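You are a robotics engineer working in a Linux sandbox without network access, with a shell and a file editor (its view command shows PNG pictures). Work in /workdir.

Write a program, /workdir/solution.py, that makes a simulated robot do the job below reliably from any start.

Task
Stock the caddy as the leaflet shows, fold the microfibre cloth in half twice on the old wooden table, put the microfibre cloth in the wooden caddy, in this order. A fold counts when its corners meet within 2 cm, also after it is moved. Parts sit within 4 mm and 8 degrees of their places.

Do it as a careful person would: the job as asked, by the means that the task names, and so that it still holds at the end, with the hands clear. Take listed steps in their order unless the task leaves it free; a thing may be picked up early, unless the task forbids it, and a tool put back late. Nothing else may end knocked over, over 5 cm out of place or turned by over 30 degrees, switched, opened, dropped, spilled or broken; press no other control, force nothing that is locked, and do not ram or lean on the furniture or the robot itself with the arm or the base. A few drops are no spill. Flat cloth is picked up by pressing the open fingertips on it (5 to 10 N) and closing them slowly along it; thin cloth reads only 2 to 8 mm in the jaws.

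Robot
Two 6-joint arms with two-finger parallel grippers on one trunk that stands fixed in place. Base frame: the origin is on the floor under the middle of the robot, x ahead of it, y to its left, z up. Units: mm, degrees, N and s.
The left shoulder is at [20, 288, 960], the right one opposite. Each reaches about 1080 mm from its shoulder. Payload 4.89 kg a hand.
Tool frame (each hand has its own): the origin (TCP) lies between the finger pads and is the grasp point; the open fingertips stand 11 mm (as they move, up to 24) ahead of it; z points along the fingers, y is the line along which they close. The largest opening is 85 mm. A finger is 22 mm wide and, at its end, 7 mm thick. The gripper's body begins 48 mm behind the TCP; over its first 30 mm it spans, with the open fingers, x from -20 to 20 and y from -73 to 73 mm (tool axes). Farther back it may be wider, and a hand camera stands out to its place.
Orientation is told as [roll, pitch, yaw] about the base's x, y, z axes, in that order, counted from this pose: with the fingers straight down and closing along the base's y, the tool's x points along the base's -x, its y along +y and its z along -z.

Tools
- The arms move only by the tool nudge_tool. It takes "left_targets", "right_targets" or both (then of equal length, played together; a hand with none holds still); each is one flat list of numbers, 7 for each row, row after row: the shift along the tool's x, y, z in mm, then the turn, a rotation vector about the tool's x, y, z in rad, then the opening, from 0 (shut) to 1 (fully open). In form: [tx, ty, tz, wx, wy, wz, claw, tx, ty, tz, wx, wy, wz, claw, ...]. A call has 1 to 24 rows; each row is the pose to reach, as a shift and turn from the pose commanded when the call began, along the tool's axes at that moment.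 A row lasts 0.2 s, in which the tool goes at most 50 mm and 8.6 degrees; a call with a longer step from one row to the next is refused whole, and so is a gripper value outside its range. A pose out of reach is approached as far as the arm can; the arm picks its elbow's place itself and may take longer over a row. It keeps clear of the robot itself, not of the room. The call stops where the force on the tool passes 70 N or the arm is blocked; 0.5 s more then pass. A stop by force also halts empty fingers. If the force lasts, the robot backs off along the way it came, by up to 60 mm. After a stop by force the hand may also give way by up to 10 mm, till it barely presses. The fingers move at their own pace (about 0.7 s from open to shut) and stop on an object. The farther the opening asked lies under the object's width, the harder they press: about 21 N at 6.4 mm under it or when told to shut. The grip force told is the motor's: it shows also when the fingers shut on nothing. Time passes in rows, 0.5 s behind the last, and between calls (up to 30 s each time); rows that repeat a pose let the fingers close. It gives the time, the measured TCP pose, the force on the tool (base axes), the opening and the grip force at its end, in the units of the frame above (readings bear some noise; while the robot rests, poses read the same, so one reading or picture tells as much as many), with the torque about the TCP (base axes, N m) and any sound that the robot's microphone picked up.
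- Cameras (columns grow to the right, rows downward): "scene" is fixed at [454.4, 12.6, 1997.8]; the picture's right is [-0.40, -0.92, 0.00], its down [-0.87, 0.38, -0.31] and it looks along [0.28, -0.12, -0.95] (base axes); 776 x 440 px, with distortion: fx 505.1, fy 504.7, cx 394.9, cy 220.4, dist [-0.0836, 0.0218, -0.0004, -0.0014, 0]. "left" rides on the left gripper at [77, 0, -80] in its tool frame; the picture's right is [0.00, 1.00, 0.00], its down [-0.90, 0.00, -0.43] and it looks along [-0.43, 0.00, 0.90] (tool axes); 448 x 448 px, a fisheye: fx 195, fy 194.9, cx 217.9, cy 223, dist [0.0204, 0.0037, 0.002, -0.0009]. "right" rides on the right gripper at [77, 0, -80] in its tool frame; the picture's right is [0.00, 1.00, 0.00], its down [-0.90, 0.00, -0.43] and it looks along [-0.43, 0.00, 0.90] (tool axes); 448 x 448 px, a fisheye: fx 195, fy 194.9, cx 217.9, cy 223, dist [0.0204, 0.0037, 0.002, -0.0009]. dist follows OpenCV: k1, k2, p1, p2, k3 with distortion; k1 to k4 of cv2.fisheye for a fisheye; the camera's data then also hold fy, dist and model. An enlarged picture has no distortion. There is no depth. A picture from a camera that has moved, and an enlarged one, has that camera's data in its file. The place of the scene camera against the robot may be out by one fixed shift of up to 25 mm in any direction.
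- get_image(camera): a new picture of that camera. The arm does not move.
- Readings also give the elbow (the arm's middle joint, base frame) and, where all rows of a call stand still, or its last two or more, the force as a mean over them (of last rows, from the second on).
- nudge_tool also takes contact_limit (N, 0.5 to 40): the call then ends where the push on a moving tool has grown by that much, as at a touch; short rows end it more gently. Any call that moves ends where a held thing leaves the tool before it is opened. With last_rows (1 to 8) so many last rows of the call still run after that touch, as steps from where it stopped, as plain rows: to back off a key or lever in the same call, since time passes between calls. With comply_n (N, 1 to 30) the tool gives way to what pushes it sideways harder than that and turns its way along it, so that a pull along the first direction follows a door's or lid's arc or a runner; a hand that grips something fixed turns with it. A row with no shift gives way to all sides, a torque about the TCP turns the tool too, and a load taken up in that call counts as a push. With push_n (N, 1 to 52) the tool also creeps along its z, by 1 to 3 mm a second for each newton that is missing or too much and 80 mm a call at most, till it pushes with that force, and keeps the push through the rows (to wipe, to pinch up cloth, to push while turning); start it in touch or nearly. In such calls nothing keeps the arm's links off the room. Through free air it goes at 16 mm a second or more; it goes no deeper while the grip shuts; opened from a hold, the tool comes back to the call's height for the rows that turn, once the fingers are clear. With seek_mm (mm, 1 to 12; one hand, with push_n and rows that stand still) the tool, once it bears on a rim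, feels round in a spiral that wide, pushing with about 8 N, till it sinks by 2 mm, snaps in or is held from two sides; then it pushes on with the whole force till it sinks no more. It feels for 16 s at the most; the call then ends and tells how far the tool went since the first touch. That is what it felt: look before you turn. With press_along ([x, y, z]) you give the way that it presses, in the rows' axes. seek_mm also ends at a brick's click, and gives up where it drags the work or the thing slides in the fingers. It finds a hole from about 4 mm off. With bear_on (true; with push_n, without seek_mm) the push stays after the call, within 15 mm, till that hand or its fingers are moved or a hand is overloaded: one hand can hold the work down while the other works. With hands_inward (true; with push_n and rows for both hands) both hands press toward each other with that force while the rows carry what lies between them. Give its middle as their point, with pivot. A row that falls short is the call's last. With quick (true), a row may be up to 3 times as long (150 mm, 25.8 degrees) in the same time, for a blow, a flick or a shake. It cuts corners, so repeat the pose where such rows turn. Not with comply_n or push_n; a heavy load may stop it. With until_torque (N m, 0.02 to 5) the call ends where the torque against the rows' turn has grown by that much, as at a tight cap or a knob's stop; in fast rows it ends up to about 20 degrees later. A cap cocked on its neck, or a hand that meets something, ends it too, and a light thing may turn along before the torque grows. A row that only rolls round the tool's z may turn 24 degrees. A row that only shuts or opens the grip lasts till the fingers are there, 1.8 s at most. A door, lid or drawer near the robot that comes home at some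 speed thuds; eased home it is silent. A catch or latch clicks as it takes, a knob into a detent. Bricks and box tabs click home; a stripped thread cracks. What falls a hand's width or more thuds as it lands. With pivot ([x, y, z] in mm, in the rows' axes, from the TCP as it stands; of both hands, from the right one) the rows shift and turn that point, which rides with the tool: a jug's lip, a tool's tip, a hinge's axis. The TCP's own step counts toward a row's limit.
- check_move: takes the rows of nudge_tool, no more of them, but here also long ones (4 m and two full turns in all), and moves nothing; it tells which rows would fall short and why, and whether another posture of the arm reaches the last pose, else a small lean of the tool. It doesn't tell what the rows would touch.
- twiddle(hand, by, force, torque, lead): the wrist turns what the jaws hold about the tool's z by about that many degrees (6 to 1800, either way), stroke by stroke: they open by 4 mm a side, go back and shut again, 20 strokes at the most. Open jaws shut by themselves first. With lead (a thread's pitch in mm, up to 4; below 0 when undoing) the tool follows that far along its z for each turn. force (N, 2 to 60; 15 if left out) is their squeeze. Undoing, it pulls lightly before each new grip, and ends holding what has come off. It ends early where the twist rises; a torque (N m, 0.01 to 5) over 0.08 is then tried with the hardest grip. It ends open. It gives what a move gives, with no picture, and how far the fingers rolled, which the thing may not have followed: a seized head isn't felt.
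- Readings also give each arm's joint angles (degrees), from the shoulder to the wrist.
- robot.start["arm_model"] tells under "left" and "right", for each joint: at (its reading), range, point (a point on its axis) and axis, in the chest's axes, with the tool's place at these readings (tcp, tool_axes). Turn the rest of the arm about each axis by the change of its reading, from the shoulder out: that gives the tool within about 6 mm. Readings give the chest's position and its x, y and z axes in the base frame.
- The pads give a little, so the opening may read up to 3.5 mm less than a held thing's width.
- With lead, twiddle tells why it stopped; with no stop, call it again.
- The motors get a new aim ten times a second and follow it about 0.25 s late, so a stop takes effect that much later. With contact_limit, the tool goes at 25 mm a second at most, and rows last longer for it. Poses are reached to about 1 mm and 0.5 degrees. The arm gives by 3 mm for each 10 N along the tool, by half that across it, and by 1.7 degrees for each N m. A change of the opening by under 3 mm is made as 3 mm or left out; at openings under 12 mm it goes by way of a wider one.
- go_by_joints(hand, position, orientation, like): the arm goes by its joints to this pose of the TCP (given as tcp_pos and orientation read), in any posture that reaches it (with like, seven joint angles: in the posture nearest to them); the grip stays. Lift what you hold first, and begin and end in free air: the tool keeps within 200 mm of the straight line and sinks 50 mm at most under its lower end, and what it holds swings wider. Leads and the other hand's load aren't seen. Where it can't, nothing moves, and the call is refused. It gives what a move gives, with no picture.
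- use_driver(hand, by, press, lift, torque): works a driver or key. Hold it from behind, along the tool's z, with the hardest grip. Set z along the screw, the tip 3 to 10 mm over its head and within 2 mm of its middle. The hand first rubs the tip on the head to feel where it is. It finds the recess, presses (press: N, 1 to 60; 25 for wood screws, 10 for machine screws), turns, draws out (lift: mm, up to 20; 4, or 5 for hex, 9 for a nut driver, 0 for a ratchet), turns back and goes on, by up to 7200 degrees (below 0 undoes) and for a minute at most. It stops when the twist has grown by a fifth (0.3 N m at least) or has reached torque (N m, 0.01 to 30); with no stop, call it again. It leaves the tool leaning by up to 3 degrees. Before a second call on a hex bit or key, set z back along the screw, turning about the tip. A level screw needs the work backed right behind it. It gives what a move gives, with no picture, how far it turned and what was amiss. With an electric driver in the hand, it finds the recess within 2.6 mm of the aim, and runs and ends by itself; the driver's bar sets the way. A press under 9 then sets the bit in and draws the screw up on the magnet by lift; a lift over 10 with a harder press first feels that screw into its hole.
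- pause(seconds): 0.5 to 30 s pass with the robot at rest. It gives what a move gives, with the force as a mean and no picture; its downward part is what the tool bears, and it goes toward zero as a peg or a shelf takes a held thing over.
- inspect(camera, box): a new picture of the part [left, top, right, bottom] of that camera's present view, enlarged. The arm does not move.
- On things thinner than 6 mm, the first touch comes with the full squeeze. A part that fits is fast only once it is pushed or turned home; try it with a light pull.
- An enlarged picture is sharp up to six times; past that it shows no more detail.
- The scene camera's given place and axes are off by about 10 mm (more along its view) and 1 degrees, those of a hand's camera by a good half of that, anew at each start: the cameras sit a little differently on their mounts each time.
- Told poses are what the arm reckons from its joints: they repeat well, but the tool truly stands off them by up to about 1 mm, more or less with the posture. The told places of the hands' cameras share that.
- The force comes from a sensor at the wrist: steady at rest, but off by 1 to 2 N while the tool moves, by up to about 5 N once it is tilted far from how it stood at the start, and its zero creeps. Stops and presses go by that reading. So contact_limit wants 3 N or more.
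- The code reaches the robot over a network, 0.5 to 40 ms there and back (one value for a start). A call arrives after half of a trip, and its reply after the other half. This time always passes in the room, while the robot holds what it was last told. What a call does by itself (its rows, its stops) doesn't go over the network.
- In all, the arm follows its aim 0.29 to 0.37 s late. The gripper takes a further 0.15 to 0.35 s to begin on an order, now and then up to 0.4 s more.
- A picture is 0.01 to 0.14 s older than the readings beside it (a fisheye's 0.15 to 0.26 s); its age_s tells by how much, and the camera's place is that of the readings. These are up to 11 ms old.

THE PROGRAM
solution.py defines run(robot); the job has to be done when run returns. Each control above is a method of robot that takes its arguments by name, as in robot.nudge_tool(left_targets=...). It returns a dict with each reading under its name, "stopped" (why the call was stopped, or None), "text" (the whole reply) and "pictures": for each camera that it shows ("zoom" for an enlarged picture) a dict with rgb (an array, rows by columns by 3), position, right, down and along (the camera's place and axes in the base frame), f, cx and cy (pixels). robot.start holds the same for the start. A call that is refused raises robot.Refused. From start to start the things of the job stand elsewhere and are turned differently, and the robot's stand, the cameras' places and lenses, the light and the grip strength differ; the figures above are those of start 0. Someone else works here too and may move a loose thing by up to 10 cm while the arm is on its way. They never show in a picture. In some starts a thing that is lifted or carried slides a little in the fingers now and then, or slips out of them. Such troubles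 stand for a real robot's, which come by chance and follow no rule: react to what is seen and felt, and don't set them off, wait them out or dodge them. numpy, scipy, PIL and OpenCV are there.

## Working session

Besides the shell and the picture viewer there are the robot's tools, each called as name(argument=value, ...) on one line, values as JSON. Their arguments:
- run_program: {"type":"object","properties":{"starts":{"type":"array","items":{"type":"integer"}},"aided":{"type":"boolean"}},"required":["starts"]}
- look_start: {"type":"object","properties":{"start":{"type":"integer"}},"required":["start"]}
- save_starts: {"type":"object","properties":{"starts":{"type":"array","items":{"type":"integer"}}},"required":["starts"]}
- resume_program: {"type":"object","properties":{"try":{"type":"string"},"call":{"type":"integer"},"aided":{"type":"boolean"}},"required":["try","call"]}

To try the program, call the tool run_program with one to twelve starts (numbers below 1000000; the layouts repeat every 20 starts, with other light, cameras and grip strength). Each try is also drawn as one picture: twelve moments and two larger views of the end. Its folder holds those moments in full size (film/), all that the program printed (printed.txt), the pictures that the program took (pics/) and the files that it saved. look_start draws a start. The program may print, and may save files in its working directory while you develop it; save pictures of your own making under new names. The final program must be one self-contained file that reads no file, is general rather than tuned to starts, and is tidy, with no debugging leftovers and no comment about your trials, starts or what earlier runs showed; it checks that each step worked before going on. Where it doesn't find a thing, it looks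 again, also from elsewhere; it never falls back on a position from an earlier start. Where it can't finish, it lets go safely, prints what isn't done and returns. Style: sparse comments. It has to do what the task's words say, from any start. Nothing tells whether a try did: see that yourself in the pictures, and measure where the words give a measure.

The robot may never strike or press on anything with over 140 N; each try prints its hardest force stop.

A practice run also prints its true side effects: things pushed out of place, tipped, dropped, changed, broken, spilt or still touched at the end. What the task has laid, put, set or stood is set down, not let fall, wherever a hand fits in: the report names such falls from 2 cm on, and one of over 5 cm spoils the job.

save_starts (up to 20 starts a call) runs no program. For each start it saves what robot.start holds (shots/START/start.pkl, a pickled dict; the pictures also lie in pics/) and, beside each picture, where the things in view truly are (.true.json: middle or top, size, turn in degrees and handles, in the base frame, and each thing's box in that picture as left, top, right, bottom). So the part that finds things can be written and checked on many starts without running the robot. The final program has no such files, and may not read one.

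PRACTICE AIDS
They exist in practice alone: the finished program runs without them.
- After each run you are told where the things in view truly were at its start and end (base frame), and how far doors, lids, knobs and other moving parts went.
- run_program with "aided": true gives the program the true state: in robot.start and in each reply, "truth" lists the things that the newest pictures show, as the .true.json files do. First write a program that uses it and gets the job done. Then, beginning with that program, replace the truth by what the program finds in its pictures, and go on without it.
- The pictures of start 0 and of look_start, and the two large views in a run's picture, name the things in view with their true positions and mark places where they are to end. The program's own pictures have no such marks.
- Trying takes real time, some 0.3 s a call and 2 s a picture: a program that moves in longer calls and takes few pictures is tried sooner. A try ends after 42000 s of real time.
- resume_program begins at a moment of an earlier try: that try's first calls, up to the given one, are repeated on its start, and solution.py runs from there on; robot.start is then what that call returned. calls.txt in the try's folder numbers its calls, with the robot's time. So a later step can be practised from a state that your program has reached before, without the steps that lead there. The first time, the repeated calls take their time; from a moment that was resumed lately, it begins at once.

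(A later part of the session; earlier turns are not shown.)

```bash
cd /workdir && wc -l dev/*.py && cat dev/head.py dev/geo.py dev/body.py
```

```text
   89 dev/base.py
   87 dev/body.py
   31 dev/cam.py
   71 dev/cl.py
   56 dev/dbg.py
   37 dev/e1.py
   18 dev/e10.py
   29 dev/e2.py
   27 dev/e3.py
   13 dev/e4.py
   29 dev/e5.py
    6 dev/e6.py
   10 dev/e7.py
   52 dev/e8.py
   70 dev/e9.py
   66 dev/geo.py
   14 dev/grid.py
   76 dev/head.py
  169 dev/items.py
   23 dev/lib.py
   11 dev/logm.py
   20 dev/mont.py
  109 dev/scene.py
  229 dev/see.py
   23 dev/spy.py
 1365 total
"""Stock the caddy as its leaflet shows, fold the cloth in half twice and lay it in the caddy."""
from collections import namedtuple

import cv2
import numpy as np
from scipy.ndimage import gaussian_filter1d, maximum_filter
from scipy.optimize import least_squares
from scipy.spatial.transform import Rotation as Rot

HANDS = ('left', 'right')
BASES = {'left': np.array([60.0, 420.0, 960.0]), 'right': np.array([60.0, -420.0, 960.0])}
UP = np.array([0.0, 0.0, 1.0])
TABLE = 750.0
RIM, FLOOR = TABLE + 30, TABLE + 6

# In the leaflet's order. hole: x, y, radius in the caddy's frame (x toward the holes).
# parts: stacked cylinders (from, to, radius, colour). hold: height of the fingertips in a grasp.
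Kind = namedtuple('Kind', 'name hole hold parts')
KINDS = [
    Kind('screw jar', (120, -58, 28), 32, [(1.5, 27.5, 27, 'orange'), (27.5, 49, 27.2, 'any'),
                                           (49, 52, 26, 'orange'), (52, 59, 28, 'orange'), (59, 61, 26.5, 'orange')]),
    Kind('grease tub', (122, 58, 24), 29, [(1.5, 44, 23, 'green'), (44, 50, 24, 'green'), (50, 52, 22.5, 'green')]),
    Kind('cleaner can', (76, 0, 20), 66, [(1.5, 87, 19, 'blue'), (87, 90, 17, 'blue'), (90, 109, 18, 'white'),
                                          (109, 112, 15.6, 'white')]),
    Kind('oil bottle', (69, -76, 16), 42, [(1.5, 68, 15, 'yellow'), (68, 79.5, 7.7, 'red'), (79.5, 90, 3.6, 'red'),
                                           (90, 102, 1.8, 'red')]),
    Kind('torch', (138, 1, 14), 84, [(1.5, 94, 13, 'black'), (94, 116, 15.5, 'black'), (116, 117.5, 13, 'white')]),
    Kind('brush', (69, 76, 12), 41, [(1.5, 61, 11, 'red'), (61, 75.5, 10.3, 'any'), (75.5, 87, 10.5, 'grey'),
                                     (87, 96, 11.5, 'grey'), (96, 107, 8.7, 'grey')]),
]
# Hue rises from the first figure to the second and falls from the third to the fourth; then saturation's rise.
HUES = {'red': (-20, -8, 12, 17, (0.3, 0.5)), 'orange': (8, 13, 23, 28, (0.2, 0.45)),
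        'yellow': (34, 39, 54, 64, (0.52, 0.66)), 'green': (70, 100, 165, 185, (0.08, 0.2)),
        'blue': (192, 206, 235, 255, (0.14, 0.3))}


class Failed(Exception):
    pass


def unit(v):
    v = np.asarray(v, float)
    return v / np.maximum(np.linalg.norm(v, axis=-1, keepdims=True), 1e-9)


def at(p, z):
    return np.array([p[0], p[1], z], float)


def turn(deg, axis=UP):
    return Rot.from_rotvec(unit(axis) * np.radians(deg)).as_matrix()


def tool(yaw=0.0, pitch=0.0, roll=0.0):
    return Rot.from_euler('xyz', [roll, pitch, yaw], degrees=True).as_matrix() @ np.diag([-1.0, 1.0, -1.0])


def rotvec(R):
    return Rot.from_matrix(R).as_rotvec()


def heading(v):
    return float(np.degrees(np.arctan2(v[1], v[0])))


def ramp(x, a, b):
    return np.clip((x - a) / (b - a), 0, 1)


def grid(*axes):
    return np.stack(np.meshgrid(*axes, indexing='ij'), -1).astype(float)


def ring(n):
    a = np.linspace(0, 2 * np.pi, n, endpoint=False)
    return np.c_[np.cos(a), np.sin(a), np.zeros(n)]


def tips(width):
    """How far the fingertips stand ahead of the TCP."""
    return float(np.interp(width, [0, 21, 42, 64, 85], [24, 24, 22.1, 17.7, 10.7]))


def hand_boxes(width):
    w, t = width / 2, tips(width)
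    return np.array([[[-12, w, t - 38], [12, w + 8, t]],
                     [[-12, -w - 8, t - 38], [12, -w, t]],
                     [[-20, w + 1, -48], [20, w + 29, t - 36]],
                     [[-20, -w - 29, -48], [20, -w - 1, t - 36]],
                     [[-20, -73, -78], [20, 73, -48]],
                     [[-38, -65, -110], [38, 65, -78]],
                     [[-54, -45, -290], [45, 45, -78]],
                     [[38, -26, -120], [102, 26, -58]]], float)


def clearance(p, R, width, points):
    """Least distance of the hand from the points and from the table top."""
    boxes = hand_boxes(width)
    mid, half = boxes.mean(1), (boxes[:, 1] - boxes[:, 0]) / 2
    low = (p[2] + mid @ R[2] - half @ np.abs(R[2])).min() - TABLE
    q = (points - p) @ R
    q = q[(np.abs(q[:, 0] - 24) < 120) & (np.abs(q[:, 1]) < 115) & (q[:, 2] < 65)]
    if not len(q):
        return min(40.0, low + 8)
    d = np.abs(q[:, None] - mid) - half
    gap = np.linalg.norm(np.maximum(d, 0), axis=2) + np.minimum(d.max(2), 0)
    return min(40.0, gap.min(), low + 8)


def posture(hand, p, R):
    """The arm's spare reach, its wrist roll and its wrist bend (degrees) at a pose of the TCP."""
    side = 1 if hand == 'left' else -1
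    w = p - 242 * R[:, 2] - BASES[hand]
    flat = np.hypot(w[0], w[1])
    if flat < 250:
        return -100.0, 0.0, 90.0
    a = np.arctan2(w[1], w[0]) + side * np.arcsin(134 / flat)
    across = np.array([-np.sin(a), np.cos(a), 0])
    link = unit(np.cross(R[:, 2], across))
    spare = 817 - np.linalg.norm(w + side * 134 * across - 100 * link)
    roll = np.degrees(np.arctan2(link @ R[:, 1], -link @ R[:, 0]))
    return spare, roll, np.degrees(np.arccos(R[:, 2] @ across))


def reachable(hand, p, R, spare=6):
    left, roll, bend = posture(hand, p, R)
    return left > spare and abs(roll) < 168 and 30 < bend < 150


def way(hand, p0, R0, p1, R1):
    """A straight move that turns about the upright the way the wrist allows: pose(t), length, angle."""
    q = Rot.from_matrix(R1 @ R0.T).as_quat()
    twist = (np.degrees(2 * np.arctan2(q[2], q[3])) + 180) % 360 - 180
    wanted = posture(hand, p0, R0)[1] - posture(hand, p1, R1)[1]
    twist += 360 * np.round((wanted - twist) / 360)
    lean = rotvec(R0.T @ turn(-twist) @ R1)
    shift = np.asarray(p1, float) - p0

    def pose(t):
        return p0 + t * shift, turn(t * twist) @ R0 @ Rot.from_rotvec(t * lean).as_matrix()

    return pose, np.linalg.norm(shift), abs(twist) + np.degrees(np.linalg.norm(lean))


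class Body:
    """The two arms and the right hand's camera."""

    def __init__(self, robot):
        self.robot = robot
        self.read = dict(robot.start)
        self.claw = {h: min(1.0, self.width(h) / 85) for h in HANDS}
        self.fix = np.zeros(6)
        pic, p, R = robot.start['pictures']['right'], self.pos('right'), self.rot('right')
        self.lens = dict(pic, **{k: R.T @ pic[k] for k in ('right', 'down', 'along')},
                         position=R.T @ (pic['position'] - p))

    def pos(self, h):
        return np.array(self.read[h + '_tcp_pos'], float)

    def rot(self, h):
        roll, pitch, yaw = self.read[h + '_orientation']
        return tool(yaw, pitch, roll)

    def width(self, h):
        return self.read[h + '_gripper_width']

    def nudge(self, **args):
        """Returns why the call ended early, or None."""
        reply = self.robot.nudge_tool(**args)
        self.read.update(reply)
        return reply['stopped'] or next((key for key in reply if 'out of reach' in key), None)

    def play(self, paths, **options):
        """paths: for each hand a list of (position, rotation, opening)."""
        bases = {h: (self.pos(h), self.rot(h)) for h in paths}
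        for i in range(0, len(next(iter(paths.values()))), 24):
            args = {}
            for h, path in paths.items():
                (p0, R0), rows = bases[h], path[i:i + 24]
                args[h + '_targets'] = [float(v) for p, R, claw in rows
                                        for v in (*(p - p0) @ R0, *rotvec(R0.T @ R), np.clip(claw, 0, 1))]
                bases[h], self.claw[h] = rows[-1][:2], rows[-1][2]
            stopped = self.nudge(**args, **options)
            if stopped:
                return stopped
        return None

    def go(self, goals, step=42.0, hold=0, **options):
        """goals: for each hand (position, rotation, opening); what is None or left out stays."""
        ways, count = {}, 1
        for h, goal in goals.items():
            p, R, claw = (*goal, None, None)[:3]
            start = self.pos(h), self.rot(h)
            ways[h], length, angle = way(h, *start, start[0] if p is None else p, start[1] if R is None else R)
            self.claw[h] = self.claw[h] if claw is None else claw
            count = max(count, int(np.ceil(max(length / step, angle / 7.8))))
        times = [*np.arange(1, count + 1) / count] + [1.0] * hold
        return self.play({h: [(*ways[h](t), self.claw[h]) for t in times] for h in goals}, **options)

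    def still(self, claws, **options):
        for h, rows in claws.items():
            self.claw[h] = rows[-1]
        return self.nudge(**{h + '_targets': [float(v) for claw in rows for v in (0, 0, 0, 0, 0, 0, claw)]
                             for h, rows in claws.items()}, **options)

    def view_from(self, p, R, width):
        """What the right hand's camera would cover with the hand at this pose."""
        pic = dict(self.lens, **{k: R @ self.lens[k] for k in ('right', 'down', 'along')},
                   position=p + R @ self.lens['position'])
        return View(pic, self.fix, (p, R, width))

    def look(self, points=None):
        """A picture from the right hand, enlarged round the points where the lens allows."""
        hand = self.pos('right'), self.rot('right'), self.width('right')
        if points is not None:
            view = self.view_from(*hand)
            uv = view.project(points)
            middle, half = (uv.min(0) + uv.max(0)) / 2, max(np.ptp(uv, axis=0).max() / 2 + 8, 45)
            if half < 125 and np.linalg.norm(np.abs(middle - view.c) + half) < 215:
                box = [float(v) for v in (*(middle - half), *(middle + half))]
                return View(self.robot.inspect(camera='right', box=box)['pictures']['zoom'], self.fix, hand)
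        return View(self.robot.get_image(camera='right')['pictures']['right'], self.fix, hand)

    def look_from(self, eye, R):
        p = np.array(eye, float) - R @ self.lens['position']
        while not reachable('right', p, R, 15) and p[0] > 450:
            p -= 15 * unit(at(p - BASES['right'], 0))
        self.go({'right': (p, R, 1)}, hold=2)
        return self.look()
```

```bash
cd /workdir && cat dev/see.py dev/items.py
```

```text
class View:
    """A picture with its camera. fix: how that camera truly sits (shift, turn), in its own axes."""

    def __init__(self, pic, fix, hand=None):
        self.pic, self.hand = pic, hand
        self.rgb = np.asarray(pic['rgb'])
        self.f = np.array([pic['f'], pic.get('fy', pic['f'])], float)
        self.c = np.array([pic['cx'], pic['cy']]) - 0.5
        self.fisheye = pic.get('model') == 'fisheye'
        self.told = Rot.from_matrix(np.array([pic[k] for k in ('right', 'down', 'along')], float).T)
        self.tone = np.sqrt(self.rgb.astype('f4'))
        self.tints = None
        self.mount(fix)

    def mount(self, fix):
        self.eye = np.asarray(self.pic['position'], float) + self.told.apply(fix[:3])
        self.axes = (self.told * Rot.from_rotvec(fix[3:])).as_matrix()

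    def project(self, P):
        d = (P - self.eye) @ self.axes
        if self.fisheye:
            r = np.maximum(np.hypot(d[..., 0], d[..., 1]), 1e-9)
            a = np.minimum(np.arctan2(r, d[..., 2]), 1.5)
            s = a * np.polyval([*self.pic['dist'][::-1], 1], a * a) / r
        else:
            s = 1 / np.maximum(d[..., 2], 1e-3)
        return d[..., :2] * s[..., None] * self.f + self.c

    def inside(self, uv):
        ok = ((uv > 4) & (uv < np.array(self.rgb.shape[1::-1]) - 5)).all(-1)
        return ok & (np.linalg.norm(uv - self.c, axis=-1) < 212) if self.fisheye else ok

    def sees(self, P, things=()):
        """Which points are in the picture, hidden neither by the hand nor by the things."""
        ok = self.inside(self.project(P))
        p, R, width = self.hand
        o, d = (self.eye - p) @ R, (P - self.eye) @ R
        d = np.where(np.abs(d) < 1e-6, 1e-6, d)
        for lo, hi in hand_boxes(width)[:-1]:
            a, b = (lo - o) / d, (hi - o) / d
            enter, leave = np.minimum(a, b).max(-1), np.maximum(a, b).min(-1)
            ok &= (enter > leave) | (enter > 1) | (leave < 0)
        for thing in things:
            ok &= ~thing.blocks(self.eye, P, 1.5)
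        return ok

    def flat(self, image, P):
        uv = self.project(P).astype('f4')
        return cv2.remap(image, uv[..., 0], uv[..., 1], cv2.INTER_LINEAR, borderMode=cv2.BORDER_REPLICATE)

    def tint(self, colour):
        """How well each pixel fits a colour, from 0 to 1."""
        if self.tints is None:
            h, s, v = cv2.split(cv2.cvtColor(cv2.GaussianBlur(self.rgb.astype('f4') / 255, (0, 0), 0.6),
                                             cv2.COLOR_RGB2HSV))
            h, v = (h + 60) % 360 - 60, v / np.percentile(v, 85)
            self.tints = {name: ramp(h, a, b) * ramp(h, d, c) * ramp(s, *strong) * ramp(v, 0.06, 0.14)
                          for name, (a, b, c, d, strong) in HUES.items()}
            self.tints.update(white=ramp(s, 0.36, 0.16) * ramp(v, 0.25, 0.55), any=np.ones_like(v),
                              black=ramp(v, 0.5, 0.33) * ramp(s, 0.55, 0.38), pale=1 - s,
                              grey=ramp(v, 0.85, 0.55) * ramp(s, 0.4, 0.24))
        return self.tints[colour]

    def shows(self, colour, P):
        uv = np.round(self.project(P)).astype(int)
        return self.tint(colour)[np.clip(uv[..., 1], 0, len(self.rgb) - 1), np.clip(uv[..., 0], 0, self.rgb.shape[1] - 1)]

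    def edges(self, P, T, reach, image=None):
        """The strongest edge within reach (px) of each point, across its tangent: place, normal, strength."""
        uv = self.project(P)
        t = unit(self.project(P + 0.2 * T) - uv)
        n = t[:, ::-1] * [1, -1]
        s = np.arange(-reach - 2.5, reach + 2.6, 0.5)
        cut = 0
        for k in (-1, 0, 1):
            q = ((uv + k * t)[:, None] + n[:, None] * s[:, None]).astype('f4')
            cut = cut + cv2.remap(self.tone if image is None else image, q[..., 0], q[..., 1], cv2.INTER_CUBIC,
                                  borderMode=cv2.BORDER_REPLICATE) / 3
        g = np.linalg.norm(np.atleast_3d(gaussian_filter1d(cut, 1.5, axis=1, order=1)), axis=2)
        peaks = g * (g >= maximum_filter(g, (1, 3))) * np.exp(-0.5 * (s / reach) ** 2)
        i = np.argmax(peaks[:, 4:-4], 1) + 4
        a, b, c = (g[np.arange(len(i)), i + k] for k in (-1, 0, 1))
        off = s[i] + 0.5 * np.clip(0.5 * (a - c) / np.minimum(a - 2 * b + c, -1e-6), -1, 1)
        return uv + n * off[:, None], n, b * (b >= np.maximum(a, c))

    def contrast(self, P, T, shifts):
        """For each shift of the points, how much of them lies on edges along their tangents, from 0 to 1."""
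        step = max(1.0, 1.2 * self.f[0] / np.linalg.norm(P.mean(0) - self.eye))
        n = unit(self.project(P + 0.2 * T) - self.project(P))[:, ::-1] * [step, -step]
        uv = self.project(P + shifts[:, None])
        a, b = (cv2.remap(self.tone, *cv2.split((uv + s * n).astype('f4')), cv2.INTER_LINEAR,
                          borderMode=cv2.BORDER_REPLICATE) for s in (-1, 1))
        change = np.linalg.norm(a - b, axis=2)
        return (change / (change + 1.2)).mean(1)

    def misfit(self, P, found, normals):
        return ((self.project(P) - found) * normals).sum(1)

    def support(self, P, T, mm=0.7):
        """How well an edge bears out each point, from 0 to 1."""
        slack = max(0.8, mm * self.f[0] / np.median(np.linalg.norm(P - self.eye, axis=1)))
        found, n, strength = self.edges(P, T, 3 * slack)
        return ramp(strength, 0.04, 0.14) * ramp(np.abs(self.misfit(P, found, n)), 1.6 * slack, 0.6 * slack)


def solve(residuals, x, scale=0.7):
    """Least squares that shrugs off outliers."""
    for loss in ('soft_l1', 'cauchy'):
        x = x + least_squares(lambda d: residuals(x + d), np.zeros(len(x)), loss=loss, f_scale=scale,
                              x_scale='jac', max_nfev=25).x
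    return x


def track(view, pose, outline, place, reaches, prior=None):
    """Fits pose to the picture's edges. outline(pose) gives model points and tangents, place their frame."""
    for reach in reaches:
        P, T = outline(pose)
        if len(P) < 12:
            break
        o, R = place(pose)
        scale = view.f[0] / np.median(np.linalg.norm(o + P @ R.T - view.eye, axis=1))
        found, n, strength = view.edges(o + P @ R.T, T @ R.T, max(1.5, reach * scale))
        weight = ramp(strength, 0.03, 0.15)

        def residuals(q):
            o, R = place(q)
            return np.r_[weight * view.misfit(o + P @ R.T, found, n), prior(q) if prior else []]

        pose = solve(residuals, pose, max(0.6, 0.25 * scale))
    return pose


def caddy_frame(pose):
    return np.array([pose[0], pose[1], pose[3]]), turn(pose[2])


def caddy_edges(filled):
    """Points and tangents of the edges of the caddy's top."""
    P, T = [], []
    for kind in KINDS:
        if kind.name not in filled:
            x, y, r = kind.hole
            P.append([x, y, 0] + r * ring(40))
            T.append(np.cross(UP, ring(40)))
    for x0, x1, y in ((-160, 160, 103), (-154, 45, 97)):
        corners = np.array([[x0, -y, 0], [x1, -y, 0], [x1, y, 0], [x0, y, 0]], float)
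        for a, b in zip(corners, np.roll(corners, -1, 0)):
            P.append(np.linspace(a, b, int(np.linalg.norm(b - a) / 5))[1:-1])
            T.append(np.tile(unit(b - a), (len(P[-1]), 1)))
    return np.vstack(P), np.vstack(T)


def caddy_guesses(view, near, span, filled, things, height):
    """The likeliest poses (x, y, yaw, height) of the caddy within span of a point."""
    cell, pad = 2.0, 100
    steps = np.arange(-int(span / cell) - pad, int(span / cell) + pad + 1) * cell
    G = grid(near[0] + steps, near[1] + steps, [height])[:, :, 0]
    seen = view.sees(G, things).astype('f4')
    flat = cv2.GaussianBlur(view.flat(view.tone, G), (0, 0), 0.7)
    gx, gy = np.gradient(flat, axis=(0, 1))
    energy = (gx * gx + gy * gy).sum(2) + 0.05
    fields = [cv2.GaussianBlur(f / energy * seen, (0, 0), 0.7) for f in ((gx * gx - gy * gy).sum(2), 2 * (gx * gy).sum(2))]
    P, T = caddy_edges(filled)
    guesses = []
    for yaw in np.arange(-42, 42.1, 1.5):
        i, j = np.round((P @ turn(yaw).T)[:, :2] / cell + pad).astype(int).T
        t = T @ turn(yaw).T
        masks = np.zeros((3, 2 * pad + 1, 2 * pad + 1), 'f4')
        masks[:, i, j] = t[:, 1] ** 2 - t[:, 0] ** 2, -2 * t[:, 0] * t[:, 1], np.ones(len(t))
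        a, b, count = (cv2.matchTemplate(f, m, cv2.TM_CCORR) for f, m in zip(fields + [seen], masks))
        score = (a + b) / np.maximum(count, 0.45 * len(P))
        for _ in range(2):
            i, j = np.unravel_index(score.argmax(), score.shape)
            guesses.append((score[i, j], np.r_[G[i + pad, j + pad, :2], yaw, height]))
            score[max(i - 2, 0):i + 3, max(j - 2, 0):j + 3] = 0
    return [pose for _, pose in sorted(guesses, key=lambda g: -g[0])[:4]]


def fit_caddy(view, pose, filled, things, loose=False):
    """Refines a pose of the caddy (its height too, if loose) and rates it from 0 to 1."""
    P, T = caddy_edges(filled)

    def outline(q):
        o, R = caddy_frame(q)
        ok = view.sees(o + P @ R.T, things)
        return P[ok], T[ok]

    height = pose[3]
    pose = track(view, pose, outline, lambda q: caddy_frame(q if loose else [*q[:3], height]),
                 (5, 4, 3, 2, 1.5) if loose else (2.5, 2, 1.2), lambda q: [0.01 * (q[3] - height)])
    (p, t), (o, R) = outline(pose), caddy_frame(pose)
    if len(p) < 40:
        return pose, 0.0
    return pose, view.support(o + p @ R.T, t @ R.T, 1.2 if loose else 0.7).sum() / max(len(p), 0.3 * len(P))


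def find_caddy(view, near, span, filled=(), things=(), height=RIM, loose=False):
    guesses = caddy_guesses(view, near, span, filled, things, height)
    return max((fit_caddy(view, g, filled, things, loose) for g in guesses), key=lambda fit: fit[1])


def calibrate(views, poses):
    """The camera's true mounting and the caddy's pose from several views of it, with the share of edges that agree."""
    P, T = caddy_edges(())
    poses = list(poses)
    x = np.r_[np.zeros(6), np.mean(poses, 0)]
    for reach in (4, 2.5):
        marks = []
        for view, pose in zip(views, poses):
            o, R = caddy_frame(pose)
            ok = view.sees(o + P @ R.T)
            found, n, strength = view.edges(o + P[ok] @ R.T, T[ok] @ R.T, reach)
            marks.append((P[ok][strength > 0.08], found[strength > 0.08], n[strength > 0.08]))

        def residuals(x):
            o, R = caddy_frame(x[6:])
            for view in views:
                view.mount(x[:6] * MOUNT)
            return np.concatenate([v.misfit(o + p @ R.T, found, n) for v, (p, found, n) in zip(views, marks)])

        x = solve(residuals, x)
        agree = np.split(np.abs(residuals(x)) < 1.5, np.cumsum([len(m[0]) for m in marks])[:-1])
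        poses = [x[6:]] * len(views)
    return x[:6] * MOUNT, x[6:], min(a.mean() for a in agree)


MOUNT = np.array([1, 1, 1, 0.003, 0.003, 0.003])


SIDEWAYS = grid(np.arange(-8, 9, 2), np.arange(-8, 9, 2), [0]).reshape(-1, 3)


def upright(axis):
    """A frame whose z is the axis."""
    x = unit(np.cross([0.0, 1.0, 0.0] if abs(axis[1]) < 0.8 else UP, axis))
    return np.c_[x, np.cross(axis, x), axis]


class Thing:
    """One of the round items, by the middle of its foot and its axis."""

    def __init__(self, kind, foot, axis=UP):
        self.kind, self.foot, self.axis = kind, np.array(foot, float), unit(axis)
        self.frame = upright(self.axis)
        self.length = kind.parts[-1][1]
        self.radius = max(part[2] for part in kind.parts)
        self.middle = self.foot + self.axis * self.length / 2
        self.stands = self.axis[2] > 0.96

    def moved(self, p, R):
        return Thing(self.kind, p + R @ self.foot, R @ self.axis)

    def cloud(self):
        P = [[0, 0, z] + r * ring(int(r) + 6) for a, b, r, _ in self.kind.parts
             for z in np.linspace(a, b, int((b - a) / 9) + 2)]
        P += [[0, 0, z] + r * ring(int(r) + 1) for z in (0, self.length) for r in (0, self.kind.parts[-1][2] / 2)]
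        return self.foot + np.vstack(P) @ self.frame.T

    def blocks(self, eye, P, grow=0.0, reach=1.0):
        """Which lines of sight from the eye to the points pass through it."""
        o, d = (eye - self.foot) @ self.frame, (P - eye) @ self.frame
        dz = np.where(np.abs(d[..., 2]) < 1e-6, 1e-6, d[..., 2])
        closest = -(d[..., :2] @ o[:2]) / np.maximum((d[..., :2] ** 2).sum(-1), 1e-9)
        hit = np.zeros(P.shape[:-1], bool)
        for a, b, r, _ in self.kind.parts:
            ta, tb = (a - grow - o[2]) / dz, (b + grow - o[2]) / dz
            lo, hi = np.maximum(np.minimum(ta, tb), 0), np.minimum(np.maximum(ta, tb), reach)
            t = np.clip(closest, lo, hi)[..., None]
            hit |= (lo < hi) & (np.linalg.norm(o[:2] + t * d[..., :2], axis=-1) < r + grow)
        return hit

    def outline(self, view, things=()):
        """Points and tangents, in its own frame, of its contour and of the borders between its colours."""
        eye = (view.eye - self.foot) @ self.frame
        P, T, border = [], [], []
        parts = self.kind.parts
        for i, (a, b, r, colour) in enumerate(parts):
            n = ring(int(3 * r) + 4)
            for z, other in ((a, parts[max(i - 1, 0)][3]), (b, colour)):
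                P.append([0, 0, z] + r * n)
                T.append(np.cross(UP, n))
                border += [other != colour] * len(n)
            if np.hypot(*eye[:2]) > r + 1:
                angle = np.degrees(np.arccos(r / np.hypot(*eye[:2])))
                count = max(0, int((b - a) / 2.5))
                for side in (-1, 1):
                    edge = r * turn(heading(eye) + side * angle)[:, 0]
                    P.append(edge + np.linspace(a, b, count + 2)[1:-1, None] * UP)
                    T.append(np.tile(UP, (count, 1)))
                    border += [False] * count
        P, T = np.vstack(P), np.vstack(T)
        W = self.foot + P @ self.frame.T
        ok = np.where(border, ~self.blocks(view.eye, W, -0.1), ~self.blocks(view.eye, W, -0.1, 9.0))
        ok &= view.sees(W, things)
        return P[ok], T[ok]

    def skin(self):
        """Points, normals, areas and colours of its surface, in its own frame."""
        P, N, area, colours = [], [], [], []
        parts = self.kind.parts
        for a, b, r, colour in parts:
            count = int((b - a) / 10) + 1
            for z in np.linspace(a, b, 2 * count + 1)[1::2]:
                P.append([0, 0, z] + 0.9 * r * ring(8))
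                N.append(ring(8))
                area += [(b - a) / count * r * np.pi / 4] * 8
                colours += [colour] * 8
        for (_, _, r, colour), z, side in ((parts[0], 0, -1), (parts[-1], self.length, 1)):
            P.append([0, 0, z] + 0.75 * r * ring(8))
            N.append(np.tile(side * UP, (8, 1)))
            area += [r * r * np.pi / 8] * 8
            colours += [colour] * 8
        return np.vstack(P), np.vstack(N), np.array(area), colours


def fit_thing(view, thing, slack, things=(), reaches=(3, 2, 1.2)):
    """Refines a thing's pose from its edges. slack: how far it may shift and tilt along its own axes."""
    def place(q):
        q = q * slack
        return thing.foot + thing.frame @ q[:3], thing.frame @ Rot.from_rotvec([q[3] / 60, q[4] / 60, 0]).as_matrix()

    def outline(q):
        o, R = place(q)
        now = Thing(thing.kind, o, R[:, 2])
        return [v @ now.frame.T @ R for v in now.outline(view, things)]

    o, R = place(track(view, np.zeros(5), outline, place, reaches, lambda q: np.repeat(0.4 * q, 12)))
    return Thing(thing.kind, o, R[:, 2])


def colour_match(views, kind, feet, axis, things=()):
    """How well the pictures' colours fit the item at each of these feet, from 0 to 1."""
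    model = Thing(kind, np.zeros(3), axis)
    P, N, area, colours = model.skin()
    level = np.round(2 * P[:, 2] / model.length).astype(int)
    P, N, ends, colours = P @ model.frame.T, N @ model.frame.T, N[:, 2] != 0, np.array(colours)
    spine = feet[:, None] + np.outer([0.1, 0.5, 0.9], axis) * model.length
    groups = [(name, end, (colours == name) & (ends == end)) for name in set(colours) - {'any'} for end in (False, True)]
    hits, shown, weights = np.zeros((3, len(groups), len(feet)))
    around, count = np.zeros((2, len(feet)))
    for view in views:
        line = view.eye - spine[:, 1]
        size = (view.f[0] / np.linalg.norm(line, axis=1)) ** 2
        seen, line = view.sees(spine, things), unit(line)
        weight = np.maximum(line @ N.T - 0.25, 0) * area * size[:, None]
        for i, (name, end, group) in enumerate(groups):
            w = weight[:, group] * seen[:, level[group]]
            glare = 0.25 * (end and name in HUES)
            hits[i] += (w * np.maximum(view.shows(name, feet[:, None] + P[group]), glare)).sum(1)
            shown[i] += w.sum(1)
            weights[i] += weight[:, group].sum(1) + 0.03 * (not end) * area[group].sum() * size
        side = unit(np.cross(axis, line) + 1e-6)[:, None] * (model.radius + 7)
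        out = view.shows(kind.parts[0][3], np.concatenate([spine + side, spine - side], 1))
        around += (out * np.tile(seen, 2)).mean(1)
        count += seen.mean(1)
    share = np.sqrt(weights) / np.maximum(np.sqrt(weights).sum(0), 1e-6)
    match = np.exp((share * np.log(0.02 + (hits + 0.01 * weights) / (shown + 0.05 * weights + 1e-6))).sum(0))
    return match * (1 - 0.6 * around / np.maximum(count, 1e-6)) * ramp(count, 0.3, 0.9)


def edge_match(view, thing, things=()):
    P, T = thing.outline(view, things)
    return view.support(thing.foot + P @ thing.frame.T, T @ thing.frame.T).mean() if len(P) > 15 else 0.0


def settle(views, thing, shifts, things):
    """Tries small shifts of a guess against colours and edges: rating, thing and the picture that shows it best."""
    outlines = [thing.outline(view, things) for view in views]
    i = np.argmax([len(P) * v.f[0] / np.linalg.norm(v.eye - thing.middle) for v, (P, _) in zip(views, outlines)])
    view, (P, T) = views[i], outlines[i]
    if len(P) < 15:
        return 0.0, thing, view
    edges = view.contrast(thing.foot + P @ thing.frame.T, T @ thing.frame.T, shifts)
    rating = edges * np.sqrt(colour_match(views, thing.kind, thing.foot + shifts, thing.axis, things))
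    return rating.max(), Thing(thing.kind, thing.foot + shifts[rating.argmax()], thing.axis), view


def best_thing(views, kind, guesses, slack, things=(), shifts=SIDEWAYS):
    """The best of the guesses, a list of (feet, axis), fitted to the pictures, and its rating from 0 to 1."""
    ranked = []
    for feet, axis in guesses:
        match = colour_match(views, kind, feet, axis, things) if len(feet) else np.zeros(1)
        for _ in range(8):
            i = match.argmax()
            if match[i] > 0.15:
                ranked.append((match[i], Thing(kind, feet[i], axis)))
                match = match * (np.linalg.norm(feet - feet[i], axis=1) > 14)
    ranked.sort(key=lambda r: -r[0])
    ranked = sorted((settle(views, thing, shifts, things) for _, thing in ranked[:10]), key=lambda r: -r[0])
    best = None, 0.0
    for rough, thing, view in ranked[:3]:
        if rough > 0.75 * ranked[0][0]:
            thing = fit_thing(view, thing, slack, things)
            colours = colour_match(views, kind, thing.foot[None], thing.axis, things)[0]
            best = max(best, (thing, colours * edge_match(view, thing, things)), key=lambda b: b[1])
    return best
```

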